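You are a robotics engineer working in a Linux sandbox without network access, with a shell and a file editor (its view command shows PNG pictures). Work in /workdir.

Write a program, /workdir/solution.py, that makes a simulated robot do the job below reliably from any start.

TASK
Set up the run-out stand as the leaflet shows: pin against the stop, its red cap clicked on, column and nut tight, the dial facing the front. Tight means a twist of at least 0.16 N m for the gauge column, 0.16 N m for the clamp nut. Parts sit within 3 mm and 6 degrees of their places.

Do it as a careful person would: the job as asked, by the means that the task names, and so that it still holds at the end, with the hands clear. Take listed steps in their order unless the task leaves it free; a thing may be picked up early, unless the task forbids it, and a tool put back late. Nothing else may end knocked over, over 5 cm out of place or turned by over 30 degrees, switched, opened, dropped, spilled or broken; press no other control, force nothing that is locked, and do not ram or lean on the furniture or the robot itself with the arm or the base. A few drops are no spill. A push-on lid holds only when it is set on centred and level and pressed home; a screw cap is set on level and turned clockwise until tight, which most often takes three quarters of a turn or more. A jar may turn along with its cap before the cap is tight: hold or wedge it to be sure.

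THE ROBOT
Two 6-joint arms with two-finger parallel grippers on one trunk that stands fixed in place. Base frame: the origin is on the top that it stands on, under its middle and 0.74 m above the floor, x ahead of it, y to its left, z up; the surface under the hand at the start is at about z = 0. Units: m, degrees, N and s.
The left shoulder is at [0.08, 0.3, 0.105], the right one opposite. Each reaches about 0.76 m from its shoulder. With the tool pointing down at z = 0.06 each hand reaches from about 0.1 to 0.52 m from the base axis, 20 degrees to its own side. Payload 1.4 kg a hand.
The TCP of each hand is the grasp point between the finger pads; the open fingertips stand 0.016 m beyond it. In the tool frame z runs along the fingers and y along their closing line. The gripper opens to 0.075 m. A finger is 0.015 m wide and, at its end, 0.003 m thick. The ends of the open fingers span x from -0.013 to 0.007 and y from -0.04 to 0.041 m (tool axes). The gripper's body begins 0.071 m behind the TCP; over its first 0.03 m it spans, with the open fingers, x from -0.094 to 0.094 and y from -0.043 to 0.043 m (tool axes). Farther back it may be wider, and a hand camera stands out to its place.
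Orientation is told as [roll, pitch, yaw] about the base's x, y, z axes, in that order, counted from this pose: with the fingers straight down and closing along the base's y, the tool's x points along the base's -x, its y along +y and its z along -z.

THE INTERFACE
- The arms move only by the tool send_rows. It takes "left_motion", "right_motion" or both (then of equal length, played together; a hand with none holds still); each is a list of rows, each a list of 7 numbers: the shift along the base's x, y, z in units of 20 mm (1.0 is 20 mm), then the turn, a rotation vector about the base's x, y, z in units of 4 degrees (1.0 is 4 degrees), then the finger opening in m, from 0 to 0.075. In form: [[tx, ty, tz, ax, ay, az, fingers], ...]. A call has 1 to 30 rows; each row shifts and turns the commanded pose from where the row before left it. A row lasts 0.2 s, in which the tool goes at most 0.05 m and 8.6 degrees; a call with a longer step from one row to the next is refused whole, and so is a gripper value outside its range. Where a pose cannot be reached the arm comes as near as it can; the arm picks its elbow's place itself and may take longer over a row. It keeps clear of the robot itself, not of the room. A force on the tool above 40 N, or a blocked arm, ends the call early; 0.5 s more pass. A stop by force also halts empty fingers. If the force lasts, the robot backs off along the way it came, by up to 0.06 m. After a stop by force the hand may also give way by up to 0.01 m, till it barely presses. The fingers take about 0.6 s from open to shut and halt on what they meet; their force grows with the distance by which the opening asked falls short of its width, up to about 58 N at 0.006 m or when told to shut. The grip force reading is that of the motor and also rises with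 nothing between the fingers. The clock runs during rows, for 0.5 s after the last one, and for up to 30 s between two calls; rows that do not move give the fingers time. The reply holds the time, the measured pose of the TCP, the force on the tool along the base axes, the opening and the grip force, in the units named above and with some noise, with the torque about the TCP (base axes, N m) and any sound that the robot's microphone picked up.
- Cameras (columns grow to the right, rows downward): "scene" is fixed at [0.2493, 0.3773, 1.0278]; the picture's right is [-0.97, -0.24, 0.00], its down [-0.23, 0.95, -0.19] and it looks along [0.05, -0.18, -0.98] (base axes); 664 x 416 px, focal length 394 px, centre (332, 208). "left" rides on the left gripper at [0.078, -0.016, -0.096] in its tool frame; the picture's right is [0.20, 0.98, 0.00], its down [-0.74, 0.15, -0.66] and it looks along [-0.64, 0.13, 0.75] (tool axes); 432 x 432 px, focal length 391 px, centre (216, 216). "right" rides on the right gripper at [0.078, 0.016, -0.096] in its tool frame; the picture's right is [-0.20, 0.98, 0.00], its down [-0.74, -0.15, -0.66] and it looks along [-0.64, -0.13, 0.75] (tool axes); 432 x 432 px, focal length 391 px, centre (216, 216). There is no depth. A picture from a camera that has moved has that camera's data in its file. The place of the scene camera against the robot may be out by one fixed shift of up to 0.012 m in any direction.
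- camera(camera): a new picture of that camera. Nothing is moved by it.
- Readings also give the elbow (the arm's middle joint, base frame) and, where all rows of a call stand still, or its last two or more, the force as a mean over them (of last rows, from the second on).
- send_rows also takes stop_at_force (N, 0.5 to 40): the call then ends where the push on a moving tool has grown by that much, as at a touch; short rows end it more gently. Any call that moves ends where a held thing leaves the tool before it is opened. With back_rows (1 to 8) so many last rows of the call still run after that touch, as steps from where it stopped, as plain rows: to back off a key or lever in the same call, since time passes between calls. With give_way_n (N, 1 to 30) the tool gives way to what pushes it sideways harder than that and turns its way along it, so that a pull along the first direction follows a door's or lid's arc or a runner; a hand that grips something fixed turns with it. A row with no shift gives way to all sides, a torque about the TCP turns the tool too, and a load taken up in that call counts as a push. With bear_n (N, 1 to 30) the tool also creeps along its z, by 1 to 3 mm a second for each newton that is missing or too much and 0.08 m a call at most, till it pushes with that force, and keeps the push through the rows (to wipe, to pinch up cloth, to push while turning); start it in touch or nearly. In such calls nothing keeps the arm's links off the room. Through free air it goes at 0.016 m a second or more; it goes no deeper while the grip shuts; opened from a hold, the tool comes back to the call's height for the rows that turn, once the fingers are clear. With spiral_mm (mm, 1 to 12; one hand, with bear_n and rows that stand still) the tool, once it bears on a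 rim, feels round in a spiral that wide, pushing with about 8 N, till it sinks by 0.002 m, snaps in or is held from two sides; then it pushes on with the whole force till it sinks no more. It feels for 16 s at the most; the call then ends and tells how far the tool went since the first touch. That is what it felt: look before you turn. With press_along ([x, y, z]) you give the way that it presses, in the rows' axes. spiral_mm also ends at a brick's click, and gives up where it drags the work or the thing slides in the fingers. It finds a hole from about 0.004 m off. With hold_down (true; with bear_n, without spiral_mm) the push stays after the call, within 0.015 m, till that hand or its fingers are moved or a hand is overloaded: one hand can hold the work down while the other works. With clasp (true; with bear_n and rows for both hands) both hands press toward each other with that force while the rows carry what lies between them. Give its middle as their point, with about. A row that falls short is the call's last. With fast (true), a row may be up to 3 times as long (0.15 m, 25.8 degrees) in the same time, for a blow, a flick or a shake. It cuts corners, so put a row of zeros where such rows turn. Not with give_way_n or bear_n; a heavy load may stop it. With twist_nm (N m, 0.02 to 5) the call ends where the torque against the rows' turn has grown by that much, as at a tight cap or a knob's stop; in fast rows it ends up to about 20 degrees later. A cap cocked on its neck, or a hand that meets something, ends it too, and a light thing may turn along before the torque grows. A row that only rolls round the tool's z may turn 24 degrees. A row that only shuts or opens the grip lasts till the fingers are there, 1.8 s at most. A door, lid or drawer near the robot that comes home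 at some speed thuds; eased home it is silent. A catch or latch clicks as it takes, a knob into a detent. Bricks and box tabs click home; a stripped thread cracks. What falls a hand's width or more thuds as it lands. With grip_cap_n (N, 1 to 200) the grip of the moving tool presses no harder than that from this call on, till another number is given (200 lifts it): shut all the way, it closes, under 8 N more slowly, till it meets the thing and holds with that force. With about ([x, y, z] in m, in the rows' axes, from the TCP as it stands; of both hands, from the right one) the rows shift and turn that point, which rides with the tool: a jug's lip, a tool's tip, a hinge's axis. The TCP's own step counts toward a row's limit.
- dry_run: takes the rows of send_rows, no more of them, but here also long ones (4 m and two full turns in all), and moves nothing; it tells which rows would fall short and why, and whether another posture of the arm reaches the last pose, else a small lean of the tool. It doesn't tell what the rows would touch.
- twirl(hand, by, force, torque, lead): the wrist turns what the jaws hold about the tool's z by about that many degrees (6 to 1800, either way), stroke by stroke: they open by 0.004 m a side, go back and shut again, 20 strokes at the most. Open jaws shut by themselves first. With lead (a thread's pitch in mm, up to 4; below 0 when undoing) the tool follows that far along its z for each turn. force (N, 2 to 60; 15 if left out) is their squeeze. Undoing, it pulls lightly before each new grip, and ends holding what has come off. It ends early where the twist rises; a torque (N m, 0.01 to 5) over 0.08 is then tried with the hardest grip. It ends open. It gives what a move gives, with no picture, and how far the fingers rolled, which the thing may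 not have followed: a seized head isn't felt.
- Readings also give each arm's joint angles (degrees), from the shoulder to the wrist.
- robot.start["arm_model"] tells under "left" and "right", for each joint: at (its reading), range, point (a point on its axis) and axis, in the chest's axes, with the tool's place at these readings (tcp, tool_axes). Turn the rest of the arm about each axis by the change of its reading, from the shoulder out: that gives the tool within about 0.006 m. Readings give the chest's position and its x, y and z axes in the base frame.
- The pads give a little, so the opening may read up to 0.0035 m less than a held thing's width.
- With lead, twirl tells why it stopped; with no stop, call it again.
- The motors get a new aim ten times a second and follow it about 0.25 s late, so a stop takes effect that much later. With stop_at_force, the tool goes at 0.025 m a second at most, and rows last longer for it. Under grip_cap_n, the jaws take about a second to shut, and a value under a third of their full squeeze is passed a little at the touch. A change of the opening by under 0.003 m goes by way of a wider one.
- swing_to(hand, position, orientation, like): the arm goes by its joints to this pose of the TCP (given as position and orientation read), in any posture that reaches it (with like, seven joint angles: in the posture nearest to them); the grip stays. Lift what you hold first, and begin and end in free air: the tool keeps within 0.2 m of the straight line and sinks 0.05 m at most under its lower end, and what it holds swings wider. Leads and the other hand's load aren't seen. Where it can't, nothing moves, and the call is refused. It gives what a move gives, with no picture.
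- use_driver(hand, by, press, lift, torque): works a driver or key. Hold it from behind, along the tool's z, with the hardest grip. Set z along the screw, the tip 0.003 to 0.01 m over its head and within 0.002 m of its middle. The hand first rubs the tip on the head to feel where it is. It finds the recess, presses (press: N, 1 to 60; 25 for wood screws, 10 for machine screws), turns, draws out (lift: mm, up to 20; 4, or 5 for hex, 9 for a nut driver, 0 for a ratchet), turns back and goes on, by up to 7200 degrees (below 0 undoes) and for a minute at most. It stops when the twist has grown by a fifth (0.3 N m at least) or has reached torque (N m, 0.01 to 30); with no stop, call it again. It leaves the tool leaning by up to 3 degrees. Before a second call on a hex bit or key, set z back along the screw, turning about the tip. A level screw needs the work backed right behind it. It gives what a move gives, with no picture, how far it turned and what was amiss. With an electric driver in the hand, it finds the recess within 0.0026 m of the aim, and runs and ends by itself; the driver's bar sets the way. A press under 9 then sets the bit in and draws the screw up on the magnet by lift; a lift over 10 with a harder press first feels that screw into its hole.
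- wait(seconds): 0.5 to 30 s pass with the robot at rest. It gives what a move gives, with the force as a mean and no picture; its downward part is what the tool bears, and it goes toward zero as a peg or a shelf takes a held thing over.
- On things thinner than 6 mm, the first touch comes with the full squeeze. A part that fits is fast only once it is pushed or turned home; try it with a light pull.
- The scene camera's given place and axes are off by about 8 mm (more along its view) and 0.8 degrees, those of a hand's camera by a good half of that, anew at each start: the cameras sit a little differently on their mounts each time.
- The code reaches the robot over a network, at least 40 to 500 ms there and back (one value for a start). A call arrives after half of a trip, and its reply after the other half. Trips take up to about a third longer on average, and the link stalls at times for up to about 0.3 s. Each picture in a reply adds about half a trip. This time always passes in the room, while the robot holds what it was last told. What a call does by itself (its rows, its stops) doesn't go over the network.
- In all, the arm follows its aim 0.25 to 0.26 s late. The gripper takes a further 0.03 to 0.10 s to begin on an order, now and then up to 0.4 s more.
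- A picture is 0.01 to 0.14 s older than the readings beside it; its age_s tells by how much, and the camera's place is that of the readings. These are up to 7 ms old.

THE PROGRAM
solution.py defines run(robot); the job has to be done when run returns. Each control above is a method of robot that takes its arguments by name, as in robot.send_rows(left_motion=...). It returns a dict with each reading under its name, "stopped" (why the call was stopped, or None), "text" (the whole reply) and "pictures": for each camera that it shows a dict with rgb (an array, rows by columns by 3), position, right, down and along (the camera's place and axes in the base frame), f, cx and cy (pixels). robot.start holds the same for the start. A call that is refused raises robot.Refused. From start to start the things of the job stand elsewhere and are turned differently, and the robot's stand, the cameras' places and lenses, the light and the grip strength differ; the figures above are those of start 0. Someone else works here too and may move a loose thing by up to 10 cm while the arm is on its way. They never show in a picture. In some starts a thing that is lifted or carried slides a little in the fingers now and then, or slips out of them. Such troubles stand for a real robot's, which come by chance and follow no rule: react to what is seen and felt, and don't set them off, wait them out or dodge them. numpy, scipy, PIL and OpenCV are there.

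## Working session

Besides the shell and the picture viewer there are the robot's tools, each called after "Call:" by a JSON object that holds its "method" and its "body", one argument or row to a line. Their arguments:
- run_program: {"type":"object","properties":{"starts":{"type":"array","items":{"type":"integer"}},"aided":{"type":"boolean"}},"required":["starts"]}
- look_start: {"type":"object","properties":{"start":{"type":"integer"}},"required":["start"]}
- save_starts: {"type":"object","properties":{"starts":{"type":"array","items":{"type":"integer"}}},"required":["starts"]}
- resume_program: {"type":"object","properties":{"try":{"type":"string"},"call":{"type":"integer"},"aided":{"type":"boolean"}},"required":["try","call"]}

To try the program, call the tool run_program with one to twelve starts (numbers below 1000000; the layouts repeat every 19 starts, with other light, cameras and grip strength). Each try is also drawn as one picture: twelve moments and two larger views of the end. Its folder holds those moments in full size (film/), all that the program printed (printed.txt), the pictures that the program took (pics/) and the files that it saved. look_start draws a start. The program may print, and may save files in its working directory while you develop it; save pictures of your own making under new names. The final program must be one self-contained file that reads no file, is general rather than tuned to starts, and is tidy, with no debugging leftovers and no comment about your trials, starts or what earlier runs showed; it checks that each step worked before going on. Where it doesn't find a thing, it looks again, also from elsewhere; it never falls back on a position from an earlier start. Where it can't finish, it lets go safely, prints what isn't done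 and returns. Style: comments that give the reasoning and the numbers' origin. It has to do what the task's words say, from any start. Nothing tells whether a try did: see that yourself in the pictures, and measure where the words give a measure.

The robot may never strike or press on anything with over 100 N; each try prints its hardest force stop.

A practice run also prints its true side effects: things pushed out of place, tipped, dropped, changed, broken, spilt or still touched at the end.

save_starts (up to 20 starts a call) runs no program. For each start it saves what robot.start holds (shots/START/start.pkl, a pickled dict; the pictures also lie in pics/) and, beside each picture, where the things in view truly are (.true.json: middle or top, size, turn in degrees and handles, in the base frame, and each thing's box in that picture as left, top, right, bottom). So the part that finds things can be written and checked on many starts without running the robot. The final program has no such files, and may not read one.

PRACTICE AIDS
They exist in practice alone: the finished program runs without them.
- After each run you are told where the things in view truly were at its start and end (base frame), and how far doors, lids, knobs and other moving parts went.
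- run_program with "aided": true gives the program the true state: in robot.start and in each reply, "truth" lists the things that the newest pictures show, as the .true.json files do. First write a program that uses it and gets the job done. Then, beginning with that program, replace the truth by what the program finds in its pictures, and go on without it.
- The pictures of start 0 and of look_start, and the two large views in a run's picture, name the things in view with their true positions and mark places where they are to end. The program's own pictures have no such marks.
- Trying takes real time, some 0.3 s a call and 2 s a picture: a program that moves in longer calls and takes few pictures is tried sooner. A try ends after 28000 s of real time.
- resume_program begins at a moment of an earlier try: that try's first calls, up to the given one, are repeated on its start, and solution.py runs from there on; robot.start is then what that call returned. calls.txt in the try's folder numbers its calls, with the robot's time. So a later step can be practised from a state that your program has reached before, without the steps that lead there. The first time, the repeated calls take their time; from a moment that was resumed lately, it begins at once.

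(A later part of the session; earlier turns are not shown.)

```bash
cd /workdir && cat src/h_fitter.py
```

```text
# ---------------------------------------------------------------- picking up and fitting

BACK = at(0, 0, -45)        # from here the camera sees a part just beyond the fingertips
PLAY = 0.02                 # how much wider than a part the fingers come to it
HOVER = 0.014               # the gap at which a part is first held over its place


class Planner:
    """Finds grips that serve at both ends of a carry, and rests for a change of grip where there are none."""
    REGRIP = 5.0        # the cost of one more carry

    def __init__(self, bench, thing, grips):
        self.bench, self.thing, self.kind, self.grips = bench, thing, thing.kind, grips
        self.poses, self.widths, self.liking = map(np.array, zip(*grips))
        self.space = functools.cache(lambda gap: bench.space(min(gap, OPEN), False, [thing]))

    def access(self, place, play, through=True):
        """For each grip and each turn of the part, what it costs to have the hand on it at a place.

        With through, the way in and out counts too, and whether the camera sees the part from there.
        """
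        poses = place.pose @ self.kind.turns @ self.poses[:, None]
        costs, out = np.full(poses.shape[:2], np.inf), (place.depth + HOVER) * place.way
        level = 0.75 if self.kind is ARM else 0.6       # how far the closing line may be from level, as a sine
        for width in set(self.widths):
            space = self.space(width + play)
            ok = (self.widths == width)[:, None] & (poses[..., 2, 2] < 0.1) & (abs(poses[..., 2, 1]) < level)
            costs[ok] = space.cost(poses[ok][:, None])
            ok &= costs < np.inf
            if through and ok.any():
                T, survey = poses[ok], self.bench.survey
                costs[ok] += space.cost(np.stack([shifted(T, out / 2), shifted(T, out), T @ at(0, 0, -22), T @ BACK], 1))
                costs[ok] += 1.5 * space.obstacles.hides(T[:, :3, 3], (T @ BACK @ survey.mount)[:, :3, 3])
                costs[ok] += 0.3 * abs(survey.motor_joints(T)[:, 4:]).sum(1)
        return costs

    def seating(self, goal):
        """The same for the part's final place; what is screwed on needs room for a long clockwise stroke."""
        costs = self.access(goal, PLAY / 2)
        if self.kind in SCREWED:
            free = self.access(goal, PLAY, False) < 2
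            run = np.cumprod([np.roll(free, steps, 1) for steps in range(12)], 0).sum(0)
            costs += np.where(run > 3, 0.7 * (12 - run), np.inf)
        return costs

    def releases(self, rest):
        """The poses in which a part may be let go to come to a rest: just so, a little higher, or leaning."""
        if rest.depth or rest.ends is not None:
            return [rest]
        pose = rest.pose
        places = [rest, rest._replace(pose=shifted(pose, 0.004 * Z), cost=rest.cost + 4, ends=pose)]
        points, middle = apply(pose, np.concatenate(self.kind.shape.corners)), apply(pose, self.kind.balance)
        base = points[points[:, 2] < 0.0015]
        for side in np.r_[pose[:3, :3].T, -pose[:3, :3].T] if len(base) else ():
            edge = base[(base @ side).argmax()]
            reach = (edge - middle) @ side
            # It stays 12 degrees short of tipping over that edge, and its middle falls 2 cm at the most.
            lean = min(np.arctan2(reach, middle[2]) / DEG - 12, np.arctan2(0.02, reach) / DEG, 45)
            if abs(side[2]) < 0.1 and lean > 8:
                R = about(unit(np.cross(Z, side)), lean)
                leaning = frame(R, edge - R @ edge) @ pose
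                lift = -apply(leaning, np.concatenate(self.kind.shape.corners))[:, 2].min()
                places.append(Place(shifted(leaning, lift * Z), cost=rest.cost + 4, ends=pose))
        return places

    def rests(self, setting, loosely):
        """The rests from which the part can get to its place, each at the cost of that.

        With them come the costs of each grip for the next leg. Loosely counts on more than the exact rests.
        """
        rests = self.bench.rests(self.thing)
        holds = np.array([self.access(rest, PLAY).min(1) for rest in rests]).reshape(len(rests), len(self.grips))
        takes, puts = holds + 0.5 * self.liking + self.REGRIP, holds + np.array([rest.cost for rest in rests])[:, None]
        onward, eased = (takes + setting).min(1), set()
        for _ in range(5):      # rests from which the place is reached in one leg, in two, and so on
            for i in [i for i in np.argsort(onward + 50 * np.isin(range(len(rests)), list(eased))) if onward[i] < np.inf][:14 * loosely]:
                if i not in eased:
                    puts[i] = np.min([self.access(place, PLAY / 2).min(1) + place.cost for place in self.releases(rests[i])], 0)
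                    eased.add(i)
            leg = (puts + onward[:, None]).min(0, initial=np.inf)
            onward = np.minimum(onward, (takes + leg).min(1))
        return [rest._replace(cost=rest.cost + cost) for rest, cost in zip(rests, onward) if cost < np.inf], leg

    def setting(self, goal):
        return self.seating(goal).min(1) + self.liking

    def first_leg(self, start, goal):
        """The rests to choose from if the part cannot go straight to its place, and the picks that get it there.

        A pick is a grip, a turn of the part as it lies, and the fingers' play; the best comes first.
        """
        plays, setting = (PLAY, 0.35 * PLAY), self.setting(goal)
        taking = np.array([self.access(start, play) + 3 * (play < PLAY) for play in plays])
        least, rests, leg = taking.min((0, 2)), [], setting
        for loosely, fair in (False, self.REGRIP + 3), (True, 6 * self.REGRIP):
            if (least + leg).min() > fair and least.min() < np.inf:
                places, costs = self.rests(setting, loosely)
                if (least + costs + 0.5 * self.liking).min() < (least + leg).min():
                    rests, leg = places, costs + 0.5 * self.liking
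        log(' plan', self.kind.name, 'direct %.1f' % (least + setting).min(), *(['via %.1f' % (least + leg).min(), len(rests)] if rests else []))  #dbg
        if (least + leg).min() == np.inf:       # from somewhere else it may go better
            rests, leg = None, self.liking
        total = taking + leg[:, None]
        order = zip(*np.unravel_index(np.argsort(total, None)[:12], total.shape))
        return rests, [(self.grips[g], self.kind.turns[i], plays[p]) for p, g, i in order if total[p, g, i] < np.inf]


class Fitter:
    """Takes a part from where it is to its place."""
    PITCH = 0.00125         # of the M8 threads
    TWIST = 0.3             # nearly twice what is asked, as the torque is only reckoned from the motors
    STROKE = 204            # degrees that the 30 rows of one call turn

    def __init__(self, bench):
        self.bench, self.hand, self.survey = bench, bench.hand, bench.survey
        self.looked_for = None      # the part that a search has just found; a fainter match will do for it
        self.first_hold = None      # how the part lay in the fingers as they closed, or after it last slid
        self.exit = None            # the straight way out of the tight place that the hand is in

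    def withdraw(self):
        exit, self.exit = self.exit, None
        if exit is not None:
            self.hand.line(exit, 0.006)
        self.hand.resume()

    def grasp(self, thing, picks, out):
        """Close the fingers on a part, by the first of the picks that the arm can get to."""
        bench, hand = self.bench, self.hand
        bench.watch()
        for grip, turn, play in picks:
            T, gap = bench.pose(thing) @ turn @ grip.pose, min(OPEN, grip.width + play)
            space, hand.opening = bench.space(max(gap, hand.gap)), gap
            if space.go(T @ BACK, then=[T, shifted(T, out)]):
                break
        else:
            raise Cornered(thing)
        log(' pick', thing.kind.name, show(grip.pose), (hand.q / DEG).round())  #dbg
        least, self.looked_for = bench.GOOD - 0.05 if thing is self.looked_for else bench.SURE, None
        for _ in range(3):
            view = hand.look()
            if bench.sunk(thing) and any(bench.sight(view, holder) for holder in bench.loose(HOLDER)):
                least = bench.FAINT     # upright steel mirrors the mat, but the holder tells where it is
            view = bench.unexplained(view, thing)
            match = bench.sight(view, thing, least) or bench.sight(view, thing, bench.SURE, 7)
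            if not match:
                raise Missing(thing)
            pose = self.survey.camera(view.q) @ match.pose @ turn
            T = pose @ grip.pose
            if np.linalg.norm((T @ BACK)[:3, 3] - hand.tool[:3, 3]) < 0.008:
                break
            hand.line(T @ BACK)
        bench.watch(view)
        self.exit = T @ BACK
        hand.line(shifted(T @ at(0, 0, -5), 0.005 * Z))
        hand.settle(shifted(T, 0.004 * Z), within=0.0008)       # leaning fingertips would wedge on the mat
        hand.line(T, 0.002)
        hold = inv(hand.tool) @ pose
        self.close(thing, grip.width)
        log('  gripped', hand.gap, hand.reply[hand.side + '_grip_force'], six(offset(inv(grip.pose), hold)))  #dbg
        # The pads centre the part and square it up, but leave it as it was in their own plane.
        slid = offset(np.eye(4), hold @ grip.pose) * [1, 0, 1, 0, 1, 0]
        bench.held = thing
        bench.hold = self.first_hold = nudge(np.eye(4), slid) @ inv(grip.pose)
        self.exit = shifted(T, out)

    def close(self, thing, width):
        """Shut the fingers, and make sure by their opening that the part is between them."""
        hand, gap = self.hand, self.hand.opening
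        hand.grip(0)
        if not -0.005 < hand.gap - width < 0.002:
            log('  closed on', hand.gap)  #dbg
            hand.grip(gap)
            raise Missing(thing)
        hand.width = width

    def open(self, play=PLAY / 2):
        """Take the push off and let go; the map then has the part where the fingers had it."""
        bench, hand = self.bench, self.hand
        tool, width, hand.width = hand.tool, hand.width, None
        hand.line(tool)
        hand.grip(width + play)
        bench.enter(bench.held, tool @ bench.hold, doubt(1.5, 1.5))
        bench.held, self.exit = None, tool @ BACK

    def check_hold(self, view):
        """See how the part lies in the fingers now; it may have slid between the pads, most likely downward."""
        bench = self.bench
        kind, screens = bench.held.kind, bench.screens(view, [bench.held])
        down, best, least = np.r_[self.hand.tool[2, :3] * [MM, 0, MM], 0, 0, 0], None, bench.FAINT
        firm, loose = (doubt([mm, 0.4, mm], [0.7, degrees, 0.7]) + sunk ** 2 * np.outer(down, down)
                       for mm, degrees, sunk in ((0.8, 1.5, 1), (2.5, 7, 4)))
        # Each further possibility has to fit clearly better than the one before.
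        for hold, spread in [(self.first_hold, firm), (self.first_hold, loose)] + [(self.first_hold @ twin, firm) for twin in kind.twins]:
            expected = inv(self.survey.mount) @ hold
            match = view.match(kind.shape, expected, carried(hold) @ spread @ carried(hold).T, screens)
            if match and match.score > least:
                best, least, slid = match, match.score + 0.06, spread is loose or hold is not self.first_hold
        if best:
            log('  hold', 'score %.2f len %d' % (best.score, best.length), six(offset(np.eye(4), self.survey.mount @ best.pose @ inv(self.first_hold))), 'SLID' * slid, 'tilt %.1f z %.1f' % (angle((self.survey.camera(view.q) @ best.pose)[:3, 2], Z), apply(self.survey.camera(view.q) @ best.pose, kind.middle)[2] / MM), [(t[2], round(t[0][2] / MM)) for t in true(kind) or []], snap('hold', view, [(kind.shape, best.pose)]))  #dbg
            bench.hold = self.survey.mount @ best.pose
            self.first_hold = bench.hold if slid else self.first_hold
        else:
            log('  hold NOT SEEN', snap('hold', view, [(kind.shape, expected)]))  #dbg
            self.hand.grip(0)       # a new reading of the opening tells whether it is gone

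    def plate_here(self, view):
        """The plate's pose as this very picture has it, so that what is left of the arm's errors cancels."""
        bench = self.bench
        stand, screens = bench.stand(), bench.screens(view, [bench.plate] + bench.fitted())
        expected, covariance = self.survey.expect(view.q, bench.plate.key)
        match = view.match(stand, expected, 2 * covariance + doubt([0.7, 0.7, 0.3], 0.1), screens)
        if match: log('  plate', 'score %.2f len %d' % (match.score, match.length), six(offset(expected, match.pose)), snap('plate', view, [(stand, match.pose)] + ([(bench.held.kind.shape, inv(self.survey.mount) @ bench.hold)] if bench.held else [])))  #dbg
        if not match or match.length < 60:      # too little of it is in view to tell
            return bench.pose(bench.plate)
        if match.score < bench.SURE:            # it may have been pushed along
            spread = doubt([5, 5, 0.3], [0.1, 0.1, 2])
            wide = view.match(stand, expected, covariance + spread, screens)
            if wide and wide.score > max(bench.SURE, match.score + 0.12):
                log('  plate shifted', 'score %.2f' % wide.score, six(offset(expected, wide.pose)))  #dbg
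                match = wide
                bench.enter(bench.plate, bench.pose(bench.plate), spread)
                self.survey.add(bench.plate.key, view.q, match)
            elif match.score < bench.FAINT:
                raise Missing(bench.plate)
        return self.survey.camera(view.q) @ match.pose

    def bring(self, places, final=False):
        """Carry the held part to just before the best of some places; gives that place and the part's turn."""
        bench, kind = self.bench, self.bench.held.kind
        bench.watch()
        planner = Planner(bench, bench.held, [Grip(inv(bench.hold), self.hand.width, 0)])
        places = places if final else [place for rest in places for place in planner.releases(rest)]
        costs = [(planner.seating(place) if final else planner.access(place, PLAY / 2))[0] + place.cost for place in places]
        costs = np.reshape(costs, (len(places), len(kind.turns)))
        for i, j in zip(*np.unravel_index(np.argsort(costs, None)[:6], costs.shape)):
            place, home = places[i], places[i].pose @ kind.turns[j] @ inv(bench.hold)
            if costs[i, j] < np.inf and bench.space().go(shifted(home, (place.depth + HOVER) * place.way), 0.016, [home]):
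                return place, kind.turns[j]
        raise Setback('the arm cannot bring the %s to its place' % kind.name)

    def slide(self, home, way, depth=0, force=0, enough=0.001):
        """Take the part to a tool pose by short steps, till it stops following; gives how far it stays short.

        If that is more than enough, a push that grows up to the force takes it on.
        """
        hand, tip = self.hand, self.bench.hold[:3, 3]
< truncated lines 249-256 >
... N at the most
            before, level = level, level - (0.005 if 0.007 < level < depth - 0.005 else 0.002)
            hand.line(shifted(home, level * way), 0.0025, shifted(home, before * way))
            note('level %.1f' % (level / MM))  #dbg
        while push <= force and short() > enough and not hand.snapped and np.linalg.norm(hand.force) < 30:
            before = short()
            hand.press(shifted(home, before * way), tip, -push * way)
            note('push %d' % push)  #dbg
            push += 5 * (before - short() < 0.001)
        return short()

    def set_down(self, rests):
        """Lay the held part on the handiest of some rests or, failing that, on the table in any way that it can."""
        bench, hand, thing = self.bench, self.hand, self.bench.held
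        place, turn = self.bring([*rests, *bench.makeshift_rests()])
        log('  set down', show(place.pose), place.ends is not None, 'cost %.0f' % place.cost)  #dbg
        if place.depth:
            self.insert(inv(bench.pose(bench.plate)) @ place.pose)
        else:
            home = place.pose @ turn @ inv(bench.hold)
            self.check_hold(hand.look())
            # A part that has slid a little goes down as the hand is; it rights itself.
            lowest = [apply(pose, np.concatenate(thing.kind.shape.corners))[:, 2].min() for pose in (place.pose, home @ bench.hold)]
            home = shifted(home, (lowest[0] - lowest[1]) * Z)
            self.exit = shifted(home, HOVER * Z)
            hand.settle(shifted(home, 0.004 * Z), within=0.001)
            self.slide(home, Z)
        self.open()
        lying = (place.pose if place.ends is None else place.ends) @ turn
        shift = apply(bench.pose(thing), thing.kind.middle) - apply(place.pose @ turn, thing.kind.middle)
        bench.enter(thing, shifted(lying, shift * [1, 1, 0]), doubt(2, 1.5) if place.ends is None else doubt(4, 4))
        self.withdraw()

    def shove(self, thing):
        """With the shut fingertips, push a part that the fingers cannot get round out into the open."""
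        bench, hand, pose = self.bench, self.hand, self.bench.pose(thing)
        points, middle = shape_balls(thing.kind.shape, pose)[:, :3], apply(pose, thing.kind.balance)
        floor, obstacles, options = max(0, points[:, 2].min()), bench.obstacles([thing]), []
        points[:, 2] = np.maximum(points[:, 2], floor + 0.012)      # so that what it lies on counts as no obstacle
        around, beside = bench.space(0), bench.space(0, but=[thing])
        along = bearing(max(pose[:3, :3].T, key=lambda axis: np.ptp(points[:, :2] @ axis[:2])))
        for way in (about(Z, along + heading)[:, 0] for heading in range(0, 360, 30)):
            lengths = np.arange(0, 0.081, 0.01)
            room = np.array([obstacles.distance(points + length * way) for length in lengths])
            free = np.cumprod(room.min(1) > min(room[0].min(), 0.003) - 0.001)
            worth = free * (np.minimum(room, 0.02).mean(1) / 0.002 - 20 * lengths + 20)
            behind = np.arange(0.1, 0, -0.002)
            touch = behind[(thing.kind.shape.distance(apply(inv(pose), middle - behind[:, None] * way)) < 0.001).argmax()]
            for roll, lean in itertools.product(range(-90, 91, 30), (0, 25)) if worth.argmax() > 1 else ():
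                R = about(Z, bearing(middle - hand.arm.foot)) @ about(Y, -lean) @ about(Z, roll) @ DOWN
                first = frame(R, [*(middle - (touch + 0.014) * way)[:2], floor + 0.006]) @ at(0, 0, -FINGER[0, 0])
                last = shifted(first, (0.008 + lengths[worth.argmax()]) * way)
                cost = around.cost(np.array([[first @ BACK, first @ at(0, 0, -20), first]]), 0.004)[0]
                cost += beside.cost(np.array([[between(first, last, 0.5), last, last @ BACK]]), 0.004)[0]
                options += [(cost - worth.max(), first, last)] * int(cost < np.inf)
        for _, first, last in sorted(options, key=lambda option: option[0])[:5]:
            space, hand.opening = bench.space(), 0
            if space.go(first @ BACK, then=[first, last]):
                log('  shove', show(first), (last - first)[:3, 3] / MM)  #dbg
                bench.enter(thing, shifted(pose, 0.7 * (last - first)[:3, 3]), doubt(10, 10))
                self.exit = first @ BACK
                hand.line(first, 0.004, stop_at_force=12)
                try:
                    hand.line(last, 0.003, stop_at_force=15)
                finally:
                    self.exit = shifted(hand.tool @ BACK, 0.008 * unit(first[:3, 3] - last[:3, 3]))
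                raise Missing(thing)
        raise Setback('the arm cannot get at the ' + thing.kind.name)

    def swing(self, view):
        """How far to the side the gauge arm's front hole lies; the arm has some degrees of play round the column."""
        seat = dict(STEPS)[ARM]
        seen = self.measure(view, next(thing for thing in self.bench.fitted() if thing.kind is ARM), seat)[0]
        return 0 if seen is None else apply(seen, [0, -0.04, 0.016])[0]

    def line_up(self, seat, gap, within=0.0015):
        """Hold the part at a gap before its place, by sight; gives the tool's pose at home and the way out."""
        bench, hand, kind = self.bench, self.hand, self.bench.held.kind
        for _ in range(5):
            view = hand.look()
            self.check_hold(view)
            plate, aside = self.plate_here(view), self.swing(view) if kind is DIAL and gap > kind.depth else 0
            home, way = plate @ shifted(seat, aside * X) @ inv(bench.hold), plate[:3, :3] @ kind.way
            near = shifted(home, gap * way)
            miss = difference(hand.tool @ bench.hold, near @ bench.hold)
            log('  miss', six(miss), 'aside %.1f' % (aside / MM))  #dbg
            if np.linalg.norm(miss[3:]) > 12 * DEG or not bench.space(loaded=False).cost(np.array([[near]]))[0] < np.inf:
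                raise Setback('the %s has turned in the fingers' % kind.name)
            hand.settle(near, bench.hold[:3, 3])
            if np.linalg.norm(miss[:3]) < within:
                break
        return home, way

    def insert(self, seat):
        """Put the held part into its place, or onto the start of its thread; gives the tool's pose at home."""
        bench, hand, kind = self.bench, self.hand, self.bench.held.kind
        # A thread begins up to 7 mm before the seat. The cap snaps at about 15 N; till then the arm bends.
        force, enough = (30, -0.012) if kind is CAP else (15, kind.depth + 0.001 if kind in SCREWED else 0.0015)
        for attempt in range(4):
            home, way = self.line_up(seat, kind.depth + 0.004)
            self.exit, pose = shifted(home, (kind.depth + 0.008) * way), home @ bench.hold
            short = self.slide(home, way, kind.depth, force, enough)
            if short > enough and not hand.snapped:     # it may be home all the same, if it has slid in the fingers
                self.check_hold(hand.look())
                short = (hand.tool @ bench.hold - pose)[:3, 3] @ way
            if short > max(enough, 0.004) and attempt % 2:      # sight has failed twice: feel for the hole
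                hand.line(hand.tool)
                hand.send([hand.aim] * 3, bear_n=10, spiral_mm=3, press_along=(-way).tolist())
                home = shifted(hand.tool, -((hand.tool @ bench.hold - pose)[:3, 3] @ way) * way)
                short = self.slide(home, way, kind.depth, force, enough)
            log('  insert', kind.name, attempt, 'short %.1f' % (short / MM), hand.snapped)  #dbg
            if hand.snapped or short < enough + 0.0005:
                return pose @ inv(bench.hold)
            hand.line(hand.tool)
            self.withdraw()
        raise Setback('the %s does not go into its place' % kind.name)

    def screw(self, axis):
        """Turn the held part clockwise about the z of its seat, stroke by stroke, until it is tight."""
        bench, hand, thing, hold, width = self.bench, self.hand, self.bench.held, self.bench.hold, self.hand.width

        def tool(degrees, level):
            return axis @ frame(about(Z, degrees), level * Z) @ inv(hold)

        def arc(start, end, level, lead=0.0):
            turns = np.linspace(start, end, 2 + int(abs(end - start) / 7))[1:]
            return self.survey.motor_joints(np.array([tool(a, level + lead * (a - start) / 360) for a in turns]))

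        level, steps = apply(inv(axis), apply(hand.tool, hold[:3, 3]))[2], np.arange(6, self.STROKE + 1, 6)
        space = bench.space(width + PLAY, False, [thing])
        forth, back = (np.cumprod(space.cost(np.array([[tool(sense * a, level), tool(sense * a, 0)] for a in steps])) < 2.5).sum() * 6
                       for sense in (-1, 1))
        while forth > 0 and not hand.allowed(arc(0, -forth, level)):
            forth -= 12
        back = min(back, self.STROKE - forth)
        while back > 0 and not hand.allowed(arc(0, back, level)):
            back -= 12
        log('  strokes', forth, back, 'level %.1f' % (level / MM))  #dbg
        start, total, press, tight = 0, 0, 0.003, False
        while not tight and total < 10 * 360 and forth + back > 40:     # neither thread has more than six turns
            try:
                stopped = hand.follow(arc(start, -forth, level - press, self.PITCH), twist_nm=self.TWIST) or ''
                now = inv(axis) @ hand.tool @ hold
                turned = (start - bearing(now[:3, 0]) + 30) % 360 - 30
                log('   stroke', stopped[:60], 'turned %.0f' % turned, show(now), hand.force, hand.moment)  #dbg
            finally:        # what is on its thread cannot be drawn out
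                self.open(0.014)
            hand.resume()
            # A stop that comes again at once with a new grip is the seat, not a snag.
            tight, total = 'torque' in stopped and turned < 25 and total > 0, total + max(turned, 30)
            level, press = max(0, level - self.PITCH * turned / 360), 0.0015
            hand.must(arc(start - turned, 0 if tight else back, level))
            self.exit, start = hand.tool @ BACK, back
            if not tight:
                hand.settle(tool(start, level), hold[:3, 3], 0.001, 2)
                self.close(thing, width)
                bench.held = thing
        if not tight:
            self.open()
            raise Setback('the %s does not get tight' % thing.kind.name)

    def measure(self, view, thing, seat):
        """Where on the plate a picture shows a part that should be at a seat, and how far off that looks."""
        kind = thing.kind
        plate = inv(self.survey.camera(view.q)) @ self.plate_here(view)
        spread = in_axes(doubt(1 + 2.5 * kind.way, 2), seat[:3, :3])
        match = view.match(kind.shape, plate @ seat, spread, self.bench.screens(view, [thing]))
        if match: log('  seat', kind.name, 'score %.2f len %d' % (match.score, match.length), 'off %.1f' % (view.apart(kind.shape, plate @ seat, match.pose) / MM), six(offset(plate @ seat, match.pose)), snap('seat', view, [(kind.shape, match.pose)]))  #dbg
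        if match and match.score > self.bench.GOOD:
            return inv(plate) @ match.pose, view.apart(kind.shape, plate @ seat, match.pose)
        return None, np.inf

    def confirm(self, thing, seat):
        """See that a part sits at its seat: from where the hand is and, in doubt, from either side."""
        bench, kind, found = self.bench, thing.kind, None
        for heading in None, -50, 50:
            middle = apply(bench.pose(bench.plate) @ seat, kind.middle)
            view = self.hand.look() if heading is None else bench.inspect(middle, heading, 55, 0.2)
            seen, off = self.measure(view, thing, seat) if view else (None, np.inf)
            found = found if seen is None else seen
            if off < (0.006 if kind is ARM else 0.002):     # the gauge arm's front droops till the nut clamps it
                thing.seat = seen if kind is ARM else seat
                return
        if found is None:
            thing.seat = None
            raise Missing(thing)
        bench.enter(thing, bench.pose(bench.plate) @ found, doubt(1, 1.5))
        raise Setback('the %s does not sit right' % kind.name)

    def goal(self, kind, seat):
        plate = self.bench.pose(self.bench.plate)
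        return Place(plate @ seat, plate[:3, :3] @ kind.way, kind.depth)

    def put_away(self, seat):
        """Lay the held part down where it can be taken anew."""
        thing = self.bench.held
        planner = Planner(self.bench, thing, thing.kind.grips)
        self.set_down(planner.rests(planner.setting(self.goal(thing.kind, seat)), False)[0])

    def take(self, thing, goal):
        """Get a part into the hand, with a grip that serves at its place; True if it is fast on its thread already."""
        bench, hand, kind = self.bench, self.hand, thing.kind
        for _ in range(6):
            start, away = Place(bench.pose(thing), Z, bench.sunk(thing)), difference(goal.pose, bench.pose(thing))[:3]
            along = away @ goal.way
            partly_in = np.linalg.norm(away - along * goal.way) < 0.01 and -0.006 < along < goal.depth + 0.004
            if partly_in:
                start = Place(start.pose, goal.way, goal.depth - along)
            rests, picks = Planner(bench, thing, kind.grips).first_leg(start, goal)
            self.grasp(thing, picks, (start.depth + HOVER) * start.way)
            gripped = hand.tool
            if partly_in and kind in SCREWED and self.slide(shifted(gripped, 0.008 * Z), -Z) > 0.003:       # a light pull
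                hand.line(gripped)
                return True
            self.withdraw()
            self.check_hold(hand.look())
            if rests == []:
                return False
            self.set_down(bench.rests(thing) if rests is None else rests)
        raise Setback('no grip serves for the ' + kind.name)

    def fit(self, thing, seat):
        """Get a part to its seat, from wherever it lies or from the hand."""
        bench, hand, kind = self.bench, self.hand, thing.kind
        goal = self.goal(kind, seat)
        if not bench.held and self.take(thing, goal):
            self.screw(frame(about(Z, bearing(bench.pose(thing)[:3, 0])), [*bench.pose(thing)[:2, 3], goal.pose[2, 3]]))
        else:
            seat = seat @ self.bring([goal], True)[1]
            clear = 0.003 * (kind is PIN)       # the pin comes down clear of the stop, and is then slid up to it
            home = self.insert(shifted(seat, clear * X))
            if kind in SCREWED:
                self.screw(home @ bench.hold)
            else:
                if clear:
                    along = bench.pose(bench.plate)[:3, 0]
                    self.slide(shifted(hand.tool, -clear * along), along, 0, 5, -0.006)
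                if kind is DIAL:        # the hand centres the play of dial and gauge arm before it lets go
                    self.line_up(seat, 0.0005, 0.0012)
                self.open()
        self.withdraw()
        self.confirm(thing, seat)
```

```bash
cd /workdir && cat src/i_job.py src/g_finder.py
```

```text
# ---------------------------------------------------------------- the job

class Job:
    """Goes through the leaflet's steps, and makes good what goes wrong on the way."""
    TRIES = 10      # for one step

    def __init__(self, robot):
        self.robot, self.hands = robot, [Hand(robot, side) for side in ('left', 'right')]
        self.bench = self.finder = self.fitter = None
        self.parts = {}     # the thing that serves for each step, once it is chosen

    def begin(self):
        """Find the work, with the arm that is nearer to it."""
        for hand in self.hands:
            hand.draw_in()
        feet, known = np.array([hand.arm.foot for hand in self.hands]), robot_body(self.hands, self.hands)
        scene = View(self.robot.camera(camera='scene')['pictures']['scene'])
        leaflet, middle = in_scene(scene, LEAFLET, known, feet), np.array([0.3, 0, 0])
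        if leaflet is not None:
            known.fill(LEAFLET.shape, leaflet).fill(WALL, leaflet)
            middle = apply(leaflet, -0.29 * Y)      # the work lies in front of it
        plate = in_scene(scene, PLATE, known, feet)
        middle = middle if plate is None else plate[:3, 3]
        for hand in sorted(self.hands, key=lambda hand: np.linalg.norm(hand.arm.foot - middle)):
            log('arm', hand.side, middle, leaflet is not None and show(leaflet))  #dbg
            self.bench = Bench(hand, robot_body(self.hands, [other for other in self.hands if other is not hand]))
            self.finder, self.fitter = Finder(self.bench, middle), Fitter(self.bench)
            if leaflet is not None:
                self.bench.enter(Thing(LEAFLET), leaflet, doubt([20, 20, 0.5], [0.3, 0.3, 2]))
            if self.finder.first():
                return
        raise Setback('no base plate is to be seen within reach')

    def recover(self, trouble, seat, again):
        """Get the hand clear and the map right; where trouble comes again, the part gets a new grip."""
        bench, hand, fitter = self.bench, self.bench.hand, self.fitter
        lost, hints = getattr(trouble, 'thing', None), []
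        if isinstance(trouble, Dropped):
            lost, width, hand.width = bench.held, hand.width, None
            hints = [bench.survey.poses[lost.key], bench.pose(bench.plate) @ seat]
            bench.enter(lost, bench.pose(lost), doubt(5, 5))
            bench.held = None
            hand.grip(width + PLAY / 2)
        elif lost in bench.things:
            bench.phantoms.append((lost, bench.pose(lost)))
        fitter.withdraw()
        if lost:
            self.finder.again(lost, bench.pose(lost), hints)
            fitter.looked_for = lost
        elif isinstance(trouble, Cornered) and again:
            fitter.shove(trouble.cornered)
        elif bench.held and again:
            fitter.put_away(seat)

    def step(self, number):
        (kind, seat), bench, trouble = STEPS[number], self.bench, None
        if number not in self.parts:
            goal = apply(bench.pose(bench.plate), seat[:3, 3])
            self.parts[number] = min(bench.loose(kind), key=lambda thing: np.linalg.norm(bench.pose(thing)[:3, 3] - goal))
        thing, bench.hand.barred = self.parts[number], []
        for attempt in range(self.TRIES):
            log('STEP', number, kind.name, trouble or '', 't=%.0f' % bench.hand.reply['time']); dump(bench, number, attempt)  #dbg
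            try:
                if trouble:
                    self.recover(trouble, seat, attempt % 2 == 0)
                if thing not in bench.things:
                    raise Missing(thing)
                return self.fitter.fit(thing, seat)
            except Setback as setback:
                print('%s: %s' % (kind.name, str(setback)[:80]))
                trouble = setback
        raise Setback('gave up on the ' + kind.name)

    def check(self):
        """Look the finished stand over from both sides; gives the steps that no longer hold."""
        bench, doubtful = self.bench, dict(self.parts)
        for heading in -45, 45:
            view = bench.inspect(apply(bench.pose(bench.plate), 0.07 * Z), heading, 50, 0.28)
            for number, thing in list(doubtful.items()) if view else ():
                if self.fitter.measure(view, thing, STEPS[number][1])[1] < 0.002:
                    del doubtful[number]
        log('doubtful', list(doubtful))  #dbg

    def finish(self):
        """Put down what the hand still holds, and draw it clear."""
        bench, hand = self.bench, self.bench.hand
        self.fitter.withdraw()
        if bench.held:
            self.fitter.set_down(bench.rests(bench.held))
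        bench.space().reach(np.r_[hand.q[0], hand.DRAWN_IN])


def run(robot):
    job = Job(robot)
    try:
        job.begin()
        for number in range(len(STEPS)):
            job.step(number)
        job.check()
    except Setback as setback:
        print(setback)
    try:
        if job.bench:
            job.finish()
    except Setback as setback:
        print(setback)
    undone = [kind.name for number, (kind, _) in enumerate(STEPS) if number not in job.parts or job.parts[number].seat is None]
    print('Not fitted: ' + ', '.join(undone) if undone else 'The stand is set up.')
    log('END', undone, judge(job))  #dbg


# ---------------------------------------------------------------- finding things

def guesses(view, eye, kind, stances, floor, known, wanted, count=5):
    """Rough poses of a thing that lies on a level floor, where a picture shows something not yet known.

    wanted tells for points whether the thing's middle may be there. Gives (score, pose, how rough in metres).
    """
    free = cv2.dilate(view.cover(known, inv(eye)) | view.blind, np.ones((7, 7))) == 0
    paint = (free & (view.colours == kind.colour)).astype(np.float32)
    seeds = cv2.blur(paint, (9, 9)) > 0.3
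    if not floor:       # the room beyond the mat is grey too
        seeds &= cv2.blur((view.colours == MAT).astype(np.float32), (31, 31)) > 0.2
    rows, columns = np.nonzero(seeds)
    height = floor + np.mean([apply(stance, kind.middle)[2] for stance, _ in stances])
    rays = view.rays(np.c_[columns, rows]) @ eye[:3, :3].T
    spots = eye[:3, 3] + rays * ((eye[2, 3] - height) / np.maximum(-rays[:, 2:], 1e-3))
    spots = spots[wanted(spots)] if len(spots) else spots
    found = []
    while len(spots) > 8:       # patch by patch, as the outline changes with the side from which it is seen
        patch = np.linalg.norm(spots - spots[0], axis=1) < 2 * kind.radius + 0.03
        seeds, spots = spots[patch], spots[~patch]
        if len(seeds) > 8:
            found += _search_patch(view, eye, kind, stances, floor, seeds, view.field * free[..., None], paint)
    best = []
    for guess in sorted(found, key=lambda guess: -guess[0]):
        if len(best) < count and not any(alike(kind, guess[1], other[1], 3 * guess[2]) for other in best):
            best.append(guess)
    return best


def _search_patch(view, eye, kind, stances, floor, seeds, field, paint):
    """The best place near the seeds for each stance and heading, by the picture's edges and colour."""
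    to_camera, centre = inv(eye), seeds.mean(0) * [1, 1, 0] + floor * Z
    pixel = apply(to_camera, centre)[2] / view.f
    step = max(1.8 * pixel, kind.radius / 16)
    field, paint = (cv2.GaussianBlur(image, (0, 0), 0.75 * step / pixel) for image in (field, paint))
    # Steel shows its colour only in places, so the middle may lie some way from any seed.
    reach = round(0.6 * kind.radius / step)
    cells = ((seeds - centre)[:, :2] / step).round().astype(int)
    corner = cells.min(0) - reach
    grid = np.zeros(cells.max(0) - corner + reach + 1, np.uint8)
    grid[tuple((cells - corner).T)] = 1
    cells = np.argwhere(cv2.dilate(grid, cv2.getStructuringElement(cv2.MORPH_ELLIPSE, (2 * reach + 1,) * 2))) + corner
    shifts = np.c_[cells * step, np.zeros(len(cells))]
    seen_shifts = (shifts @ eye[:3, :3]).astype(np.float32)[:, None]
    found = []
    for stance, period in stances:
        across = np.linalg.norm(apply(stance, kind.shape.edges[:, :3])[:, :2], axis=1).max()
        for heading in np.arange(0, period, 1.5 * step / across / DEG) if period > 360 / ROUND else [0]:
            pose = frame(about(Z, heading), centre) @ stance
            points, normals, weights = (a[::1 + len(a) // 90] for a in view.silhouette(kind.shape, to_camera @ pose))
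            edge = apply(to_camera @ pose, points).astype(np.float32)
            inside = (0.6 * edge[::6] + 0.4 * apply(to_camera @ pose, kind.middle)).astype(np.float32)
            scores = agreement(field, view.pixels(edge + seen_shifts), normals, weights)
            scores += 0.1 * sample(paint, view.pixels(inside + seen_shifts)).mean(1)
            found.append((scores.max(), shifted(pose, shifts[scores.argmax()]), step))
    return found


def alike(kind, A, B, within):
    """Whether two poses of a thing put all its points in the same places, but for its symmetry."""
    D = inv(A) @ B @ kind.turns
    shift = np.linalg.norm(D[:, :3, :3] @ kind.middle + D[:, :3, 3] - kind.middle, axis=1)
    swing = np.sqrt(np.maximum(0, 3 - np.trace(D[:, :3, :3], axis1=1, axis2=2))) - 0.13 * (len(kind.turns) >= ROUND)
    return (shift + kind.radius * np.maximum(swing, 0)).min() < within


def right_colours(view, kind, seen):
    """Whether a thing at a pose in the camera's frame has its own colour.

    A dial shows its white face or its dark back, the cap its plain top or its dark hole.
    """
    if kind is DIAL:
        hub = apply(seen, MM * DIAL_HUB * Z)
        front = unit(hub) @ seen[:3, 1]
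        disc = apply(seen, MM * np.array([(x, -9.6 * np.sign(front), DIAL_HUB + z) for x in (-12, 12) for z in (-12, 12)]))
        if abs(front) < 0.25 or not view.shows(hub, -0.02) or sample(view.blind, view.pixels(disc)[None]).any():
            return True
        light = np.median(view.tone[(view.colours == MAT) | (view.blind == 0)])
        return (np.median(sample(view.tone, view.pixels(disc)[None])) > 0.9 * light) == (front > 0)
    if kind is CAP and abs(unit(seen[:3, 3]) @ seen[:3, 2]) > 0.5:
        open_end = seen[:3, 3] @ seen[:3, 2] > 0
        face = [(x, y, 0 if open_end else 16.6) for x, y in ((0, 0), (10, 0), (-10, 0), (0, 10), (0, -10))]
        middle, *round_it = sample(view.tone[..., 0].copy(), view.pixels(apply(seen, MM * np.array(face)))[None])[0]
        if (middle < 0.7 * np.median(round_it)) != open_end:
            return False
    colours = view.colours[view.cover(kind.shape, seen) > view.blind]
    return kind.colour == GREY or (colours == kind.colour).sum() > 0.35 * len(colours)


def in_scene(view, kind, known, feet):
    """The best fit of a large thing in the scene camera's picture, if it is a sure one."""
    eye, fits = camera_pose(view.picture), []

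    def wanted(spots):
        return (spots[:, 0] > 0) & (np.linalg.norm(spots[:, None] - feet, axis=2).min(1) < 0.3 + 1.8 * kind.radius)

    for _, pose, rough in guesses(view, eye, kind, kind.stances, 0, known, wanted, 8):
        fits.append(view.match(kind.shape, inv(eye) @ pose, doubt([rough / MM, rough / MM, 8], [0.8, 0.8, 3]),
                               Shape().fill(known, inv(eye)), 2))
    fits = [(fit.score * fit.length / (fit.length + 60), fit.pose) for fit in fits if fit]
    belief, seen = max(fits, key=lambda fit: fit[0], default=(0, None))
    log('scene', kind.name, '%.2f' % belief)  #dbg
    if belief > Bench.GOOD:
        pose = eye @ seen
        return frame(about(Z, bearing(pose[:3, 0])), pose[:3, 3] * [1, 1, 0])


# belief: the share of its edge that was found, less for a part view; pairs: of views and matches, best first.
Fit = namedtuple('Fit', 'belief pose option pairs')


class Finder:
    """Puts things on the map, at first and again after they have moved."""
    REACH = 0.66        # farther from its foot the arm can take nothing up
    # Joints 2 to 6 for looking round with the hand well above the parts: by the foot, mid-table and far out.
    CLOSE, NEAR, FAR = DEG * np.array([-35, 100, 99, -10, 110]), Hand.DRAWN_IN, DEG * np.array([-5, 74, 99, 0, 0])

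    def __init__(self, bench, middle):
        self.bench, self.hand, self.survey = bench, bench.hand, bench.survey
        self.heading = bearing(middle - self.hand.arm.foot)

    def _fit(self, view, thing, pose, covariance):
        return view.match(thing.kind.shape, inv(self.survey.camera(view.q)) @ pose,
                          covariance + self.survey.view_doubt(view.q, pose), self.bench.screens(view, [thing]), 2)

    def _best_views(self, views, thing, pose):
        """Up to three pictures that show most of a thing at a pose, and largest."""
        def worth(view):
            seen = inv(self.survey.camera(view.q)) @ pose
            if not view.shows(apply(seen, thing.kind.middle), thing.kind.radius):
                return 0
            return view.trace(thing.kind.shape, seen, self.bench.screens(view, [thing]))[2].sum() / np.linalg.norm(seen[:3, 3])

        worths = [worth(view) for view in views]
        return [views[i] for i in np.argsort(worths)[::-1][:3] if worths[i] > 0.3 * max(worths)]

    def rank(self, thing, options, views):
        """The fits that the pictures bear out near some rough poses, best first."""
        kind, fits, options = thing.kind, [], list(options)
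        for pose, covariance in options:
            showing = self._best_views(views, thing, pose)
            first = showing and self._fit(showing[0], thing, pose, covariance)
            if not first or first.score < Bench.GOOD - 0.05:
                continue
            fitted = self.survey.camera(showing[0].q) @ first.pose
            if any(alike(kind, fitted, fit.pose, 0.002) for fit in fits):
                continue
            if first.score > Bench.SURE and len(options) < 30:
                options += [(fitted @ twin, doubt(1.5, 1)) for twin in kind.twins]
            # The other pictures have to show it at a pose that agrees with the first.
            left = np.linalg.inv(np.linalg.inv(covariance) + 0.05 * first.H) + self.survey.view_doubt(showing[0].q, fitted)
            matches = [first] + [self._fit(view, thing, fitted, left) for view in showing[1:]]
            pairs = sorted([pair for pair in zip(showing, matches) if pair[1]], key=lambda pair: -pair[1].score)
            # A short piece of edge fits nearly anywhere, so it takes a good part of the whole to convince.
            found = sum(m.score * m.length * (1 if right_colours(view, kind, m.pose) else 0.6) for view, m in pairs)
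            belief = found / (sum(m.length for _, m in pairs) + 0.2 * View.silhouette(kind.shape, first.pose)[2].sum())
            belief -= 0.06 * sum(other is thing and alike(kind, fitted, phantom, 0.008) for other, phantom in self.bench.phantoms)
            fits.append(Fit(belief - 0.03 * (fitted[2, 2] < 0.9), fitted, (pose, covariance), pairs))
        fits.sort(key=lambda fit: -fit.belief)
        log(' rank', kind.name, len(views), len(options), [round(float(fit.belief), 2) for fit in fits[:4]], fits and show(fits[0].pose))  #dbg
        return [fit for fit in fits if fit.belief > Bench.GOOD - 0.05]

    def choose(self, thing, options_in, views, least):
        """Put a thing on the map where the pictures show it; options_in gives rough poses for some pictures.

        What is faint, cut off or far away may be something else, so the hand goes and takes a closer look.
        """
        def convinces(fit, least):
            return fit.belief > least and min(np.linalg.norm(match.pose[:3, 3]) for _, match in fit.pairs) < 0.47

        def ranked(views, *options):
            views = [self.bench.unexplained(view, thing) for view in views]
            return self.rank(thing, [*options, *options_in(views)], views)

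        fits, seen = ranked(views), []
        rival = fits[1].belief + 0.04 if fits[1:] and thing.kind.twins and not alike(thing.kind, fits[0].pose, fits[1].pose, 0.005) else 0
        best = fits[0] if fits and convinces(fits[0], max(0.64, rival)) else None
        for fit in fits:
            middle = apply(fit.pose, thing.kind.middle)
            if not best and len(seen) < 2 and all(np.linalg.norm(middle - other) > 0.05 for other in seen):
                seen.append(middle)
                close = list(filter(None, [self.bench.inspect(middle, side, 40, 0.19 + thing.kind.radius) for side in (-40, 40)]))
                views += close
                closer = ranked(close, fit.option) if close else [fit]
                best = closer[0] if closer and convinces(closer[0], least) else None
        if best:
            (view, match), *others = best.pairs
            self.bench.enter(thing, *best.option)
            self.survey.add(thing.key, view.q, match)
            log('  found', thing.kind.name, (1000 * apply(best.pose, thing.kind.middle)).round(), 'TRUE', true(thing.kind), snap(thing.kind.name, view, [(thing.kind.shape, match.pose)]))  #dbg
            for view, _ in others:
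                self.bench.sight(view, thing)
        return bool(best)

    def on_floors(self, thing, views, stances, near, within, floors=((0, None),), lean=0.3):
        """Rough poses of a thing that are worth a closer fit; a floor is a height and the thing that it is the top of."""
        found, options = [], []
        for floor, under in floors:
            def wanted(spots, floor=floor, under=under):
                ok = np.linalg.norm((spots - near)[:, :2], axis=1) < within
                if under:
                    ok &= under.kind.shape.distance(apply(inv(self.bench.pose(under)), spots * [1, 1, 0] + 0.8 * floor * Z)) < 0
                return ok

            known = self.bench.obstacles([thing, under])
            for view in views:
                found += guesses(view, self.survey.camera(view.q), thing.kind, stances, floor, known, wanted, 4 + len(stances))
        for _, pose, rough in sorted(found, key=lambda guess: -guess[0]):
            if len(options) < 8 + 3 * len(stances) and not any(alike(thing.kind, pose, other, 2 * rough) for other, _ in options):
                spread = doubt([1.5 * rough / MM, 1.5 * rough / MM, 0.3 + 0.6 * lean], [lean, lean, 4])
                to_part = carried(frame(pose[:3, :3], -pose[:3, :3] @ thing.kind.middle))
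                options.append((pose, to_part @ spread @ to_part.T))
        return options

    def in_holder(self, thing):
        """The poses that a part can have in its hole of the holder, whichever way round that stands."""
        if thing.kind not in HOLES:
            return []
        x, z = HOLES[thing.kind]
        return [(holder @ turn @ at(x, 0, z, about(Z, heading)), doubt([2, 2, 0.5], [1, 1, 8]))
                for holder in self.bench.poses(HOLDER) for turn in HOLDER.turns
                for heading in (range(0, 360, 30) if thing.kind is DIAL else [0])]

    def upright(self, thing, views, least):
        """Search for a thing that stands as it was laid out."""
        def options_in(views):
            return self.in_holder(thing) or self.on_floors(thing, views, thing.kind.stances[:1], self.hand.arm.foot, self.REACH)

        return self.choose(thing, options_in, views, least)

    def anyhow(self, thing, views, near, within, least, hints=(), lean=0.3):
        """Search for a thing that may lie on any side, on the table, the plate or the holder."""
        stances, floors = thing.kind.stances[thing.kind in HOLES:], [(0, None)]
        for kind, top in ((PLATE, SEAT), (HOLDER, HOLDER_TOP)) if thing.kind.grips else ():
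            floors += [(MM * top, other) for other in self.bench.loose(kind)]

        def options_in(views):
            return [*hints, *self.in_holder(thing), *self.on_floors(thing, views, stances, near, within, floors, lean)]

        return self.choose(thing, options_in, views, least)

    def sweep(self, posture):
        """Pictures of all the table that the arm can work on; each overlaps two thirds of the last."""
        headings, views = self.heading + np.arange(-72, 73, 18), []
        for heading in headings[::1 if self.hand.q[0] < self.heading * DEG else -1]:
            if self.bench.space().reach(np.r_[heading * DEG, posture]):
                views.append(self.bench.wide_look())
        return views

    def note_spots(self, views):
        """Where a part may be put down: bare mat in some picture, or where a part stands now."""
        bench, disc = self.bench, np.array([0.012 * r * about(Z, a)[:, 0] for r in range(4) for a in range(0, 360, 30)])
        bench.spots = [bench.pose(thing)[:3, 3] * [1, 1, 0] for thing in bench.things if thing.kind.grips and not bench.sunk(thing)]
        for r, heading in itertools.product((0.23, 0.28, 0.33), self.heading + np.arange(-90, 91, 6)):
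            spot = self.hand.arm.foot + r * about(Z, heading)[:, 0]
            for view in views:
                seen = apply(inv(self.survey.camera(view.q)), spot + disc)
                if view.shows(seen[0], -0.045) and (view.colours[tuple(view.pixels(seen).astype(int).T[::-1])] == MAT).all():
                    bench.spots.append(spot)
                    break

    def first(self):
        """Find everything, and learn the arm's errors on the way; False if the work is not for this arm."""
        bench, hand = self.bench, self.hand
        for gap in 0.02, 0.045, OPEN:
            hand.grip(gap)
            hand.seat_camera(hand.look())
        bench.unsure = Shape().block((-900, -900, 0), (900, 900, 95))       # the column is the tallest on the table
        views, scene = self.sweep(self.NEAR), bench.scene()
        if not self.upright(bench.plate, views[len(views) // 2 - 1:][:3], bench.SURE):
            views += self.sweep(self.FAR)
            if not self.upright(bench.plate, views, bench.SURE):
                return False
        if np.linalg.norm(bench.pose(bench.plate)[:3, 3] - hand.arm.foot) > 0.44:
            return False
        for view, thing in itertools.product(views, bench.loose(LEAFLET)):
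            bench.sight(view, thing)
        # Large things go first, so that small ones are not taken for their corners.
        kinds = [HOLDER, STOP, SLEEVE, CAP, ARM, VEE, VEE, COLUMN, NUT, PIN, DIAL, ROD] + [LEAFLET] * (not bench.loose(LEAFLET))
        missing = [Thing(kind) for kind in kinds]
        missing = [thing for thing in missing if thing.kind in HOLES or not self.upright(thing, views, bench.SURE)]
        for holder in bench.poses(HOLDER):
            bench.unsure.fill(Shape().block((-88, -35, 0), (88, 35, 165)), holder)
            views += filter(None, [bench.inspect(holder[:3, 3] + 0.08 * Z, heading, 55, 0.27) for heading in (-35, 35)])
        missing = [thing for thing in missing if thing.kind not in HOLES or not self.upright(thing, views, bench.GOOD - 0.05)]
        for posture in self.CLOSE, self.FAR:
            if missing:
                more = self.sweep(posture)
                missing = [thing for thing in missing if not self.upright(thing, more, bench.SURE)]
                views += more
        missing = [thing for thing in missing if not self.upright(thing, views, bench.GOOD)]
        for thing in missing:
            if thing.kind is not LEAFLET and not self.anyhow(thing, views, hand.arm.foot, self.REACH, bench.GOOD):
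                self.again(thing, bench.pose(bench.plate))
        bench.unsure = Shape()
        self.calibrate(scene)
        self.note_spots(views)
        return True

    def calibrate(self, scene):
        """See the plate from seven sides, which tells the errors of all joints apart; then place the scene camera."""
        bench = self.bench
        for heading, slant, distance, y in ((0, 35, 0.26, 0), (70, 35, 0.22, 0), (60, 55, 0.16, 20), (0, 10, 0.2, 0),
                                            (0, 60, 0.18, -33), (-60, 55, 0.16, 20), (-90, 35, 0.2, 0)):
            view = bench.inspect(apply(bench.pose(bench.plate), MM * np.array([0, y, SEAT])), heading, slant, distance)
            if view and not bench.sight(view, bench.plate):
                self.again(bench.plate, bench.pose(bench.plate))
                scene = bench.scene()
        log('errors', self.survey.errors / DEG, six(offset(self.hand.nominal, self.survey.mount)))  #dbg
        eye, plate = camera_pose(scene.picture), bench.pose(bench.plate)
        match = scene.match(PLATE.shape, inv(eye) @ plate, doubt([20, 20, 10], [0.6, 0.6, 2]), bench.solids([bench.plate], eye))
        if match and match.score > bench.SURE:
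            bench.scene_eye = plate @ inv(match.pose)
        if match: log('scene eye', '%.2f' % match.score, six(offset(inv(eye) @ plate, match.pose)))  #dbg

    def again(self, thing, last, hints=()):
        """Find a thing that has been moved or has fallen: first round its last pose, then everywhere."""
        bench, near, views = self.bench, last[:3, 3] * [1, 1, 0], []
        riders = {other: inv(last) @ bench.pose(other) for other in bench.things if thing.kind is HOLDER and bench.sunk(other)}
        riders.update({other: other.seat for other in bench.fitted() if thing is bench.plate})
        tall = max(corners[:, 2].max() for corners in thing.kind.shape.corners) if thing.kind not in HOLES else 0.03
        bench.unsure = Shape().lathe([(130, 0, 0), (130, tall / MM, 0)], near / MM)
        bench.things = [other for other in bench.things if other is not thing and other not in riders]
        for other, pose in riders.items():
            bench.unsure.fill(other.kind.shape, last @ pose)
        hints = [(pose, doubt(2.5, 3)) for pose in hints]

        def found():
            for sides in (-30, 30), (-80, 80, 0):
                views.extend(filter(None, [bench.inspect(near + 0.02 * Z, side, 35 if side else 10, 0.28) for side in sides]))
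                if self.anyhow(thing, views, near, 0.17, bench.SURE, hints):
                    return True
            if self.anyhow(thing, views, near, 0.17, bench.SURE, lean=8):
                return True
            views.extend(self.sweep(self.CLOSE) + self.sweep(self.NEAR) + self.sweep(self.FAR))
            return self.anyhow(thing, views, self.hand.arm.foot, self.REACH, bench.GOOD, hints, 5)

        try:
            if not found():
                raise Setback('the %s is not to be found' % thing.kind.name)
        finally:
            log('  truly', true(thing.kind)); keep(bench, thing, views, last, hints)  #dbg
            bench.things += riders
            bench.unsure = Shape()
        for other, pose in riders.items():
            if other.seat is None:
                self.choose(other, lambda _, other=other: self.in_holder(other), views, bench.FAINT)
```

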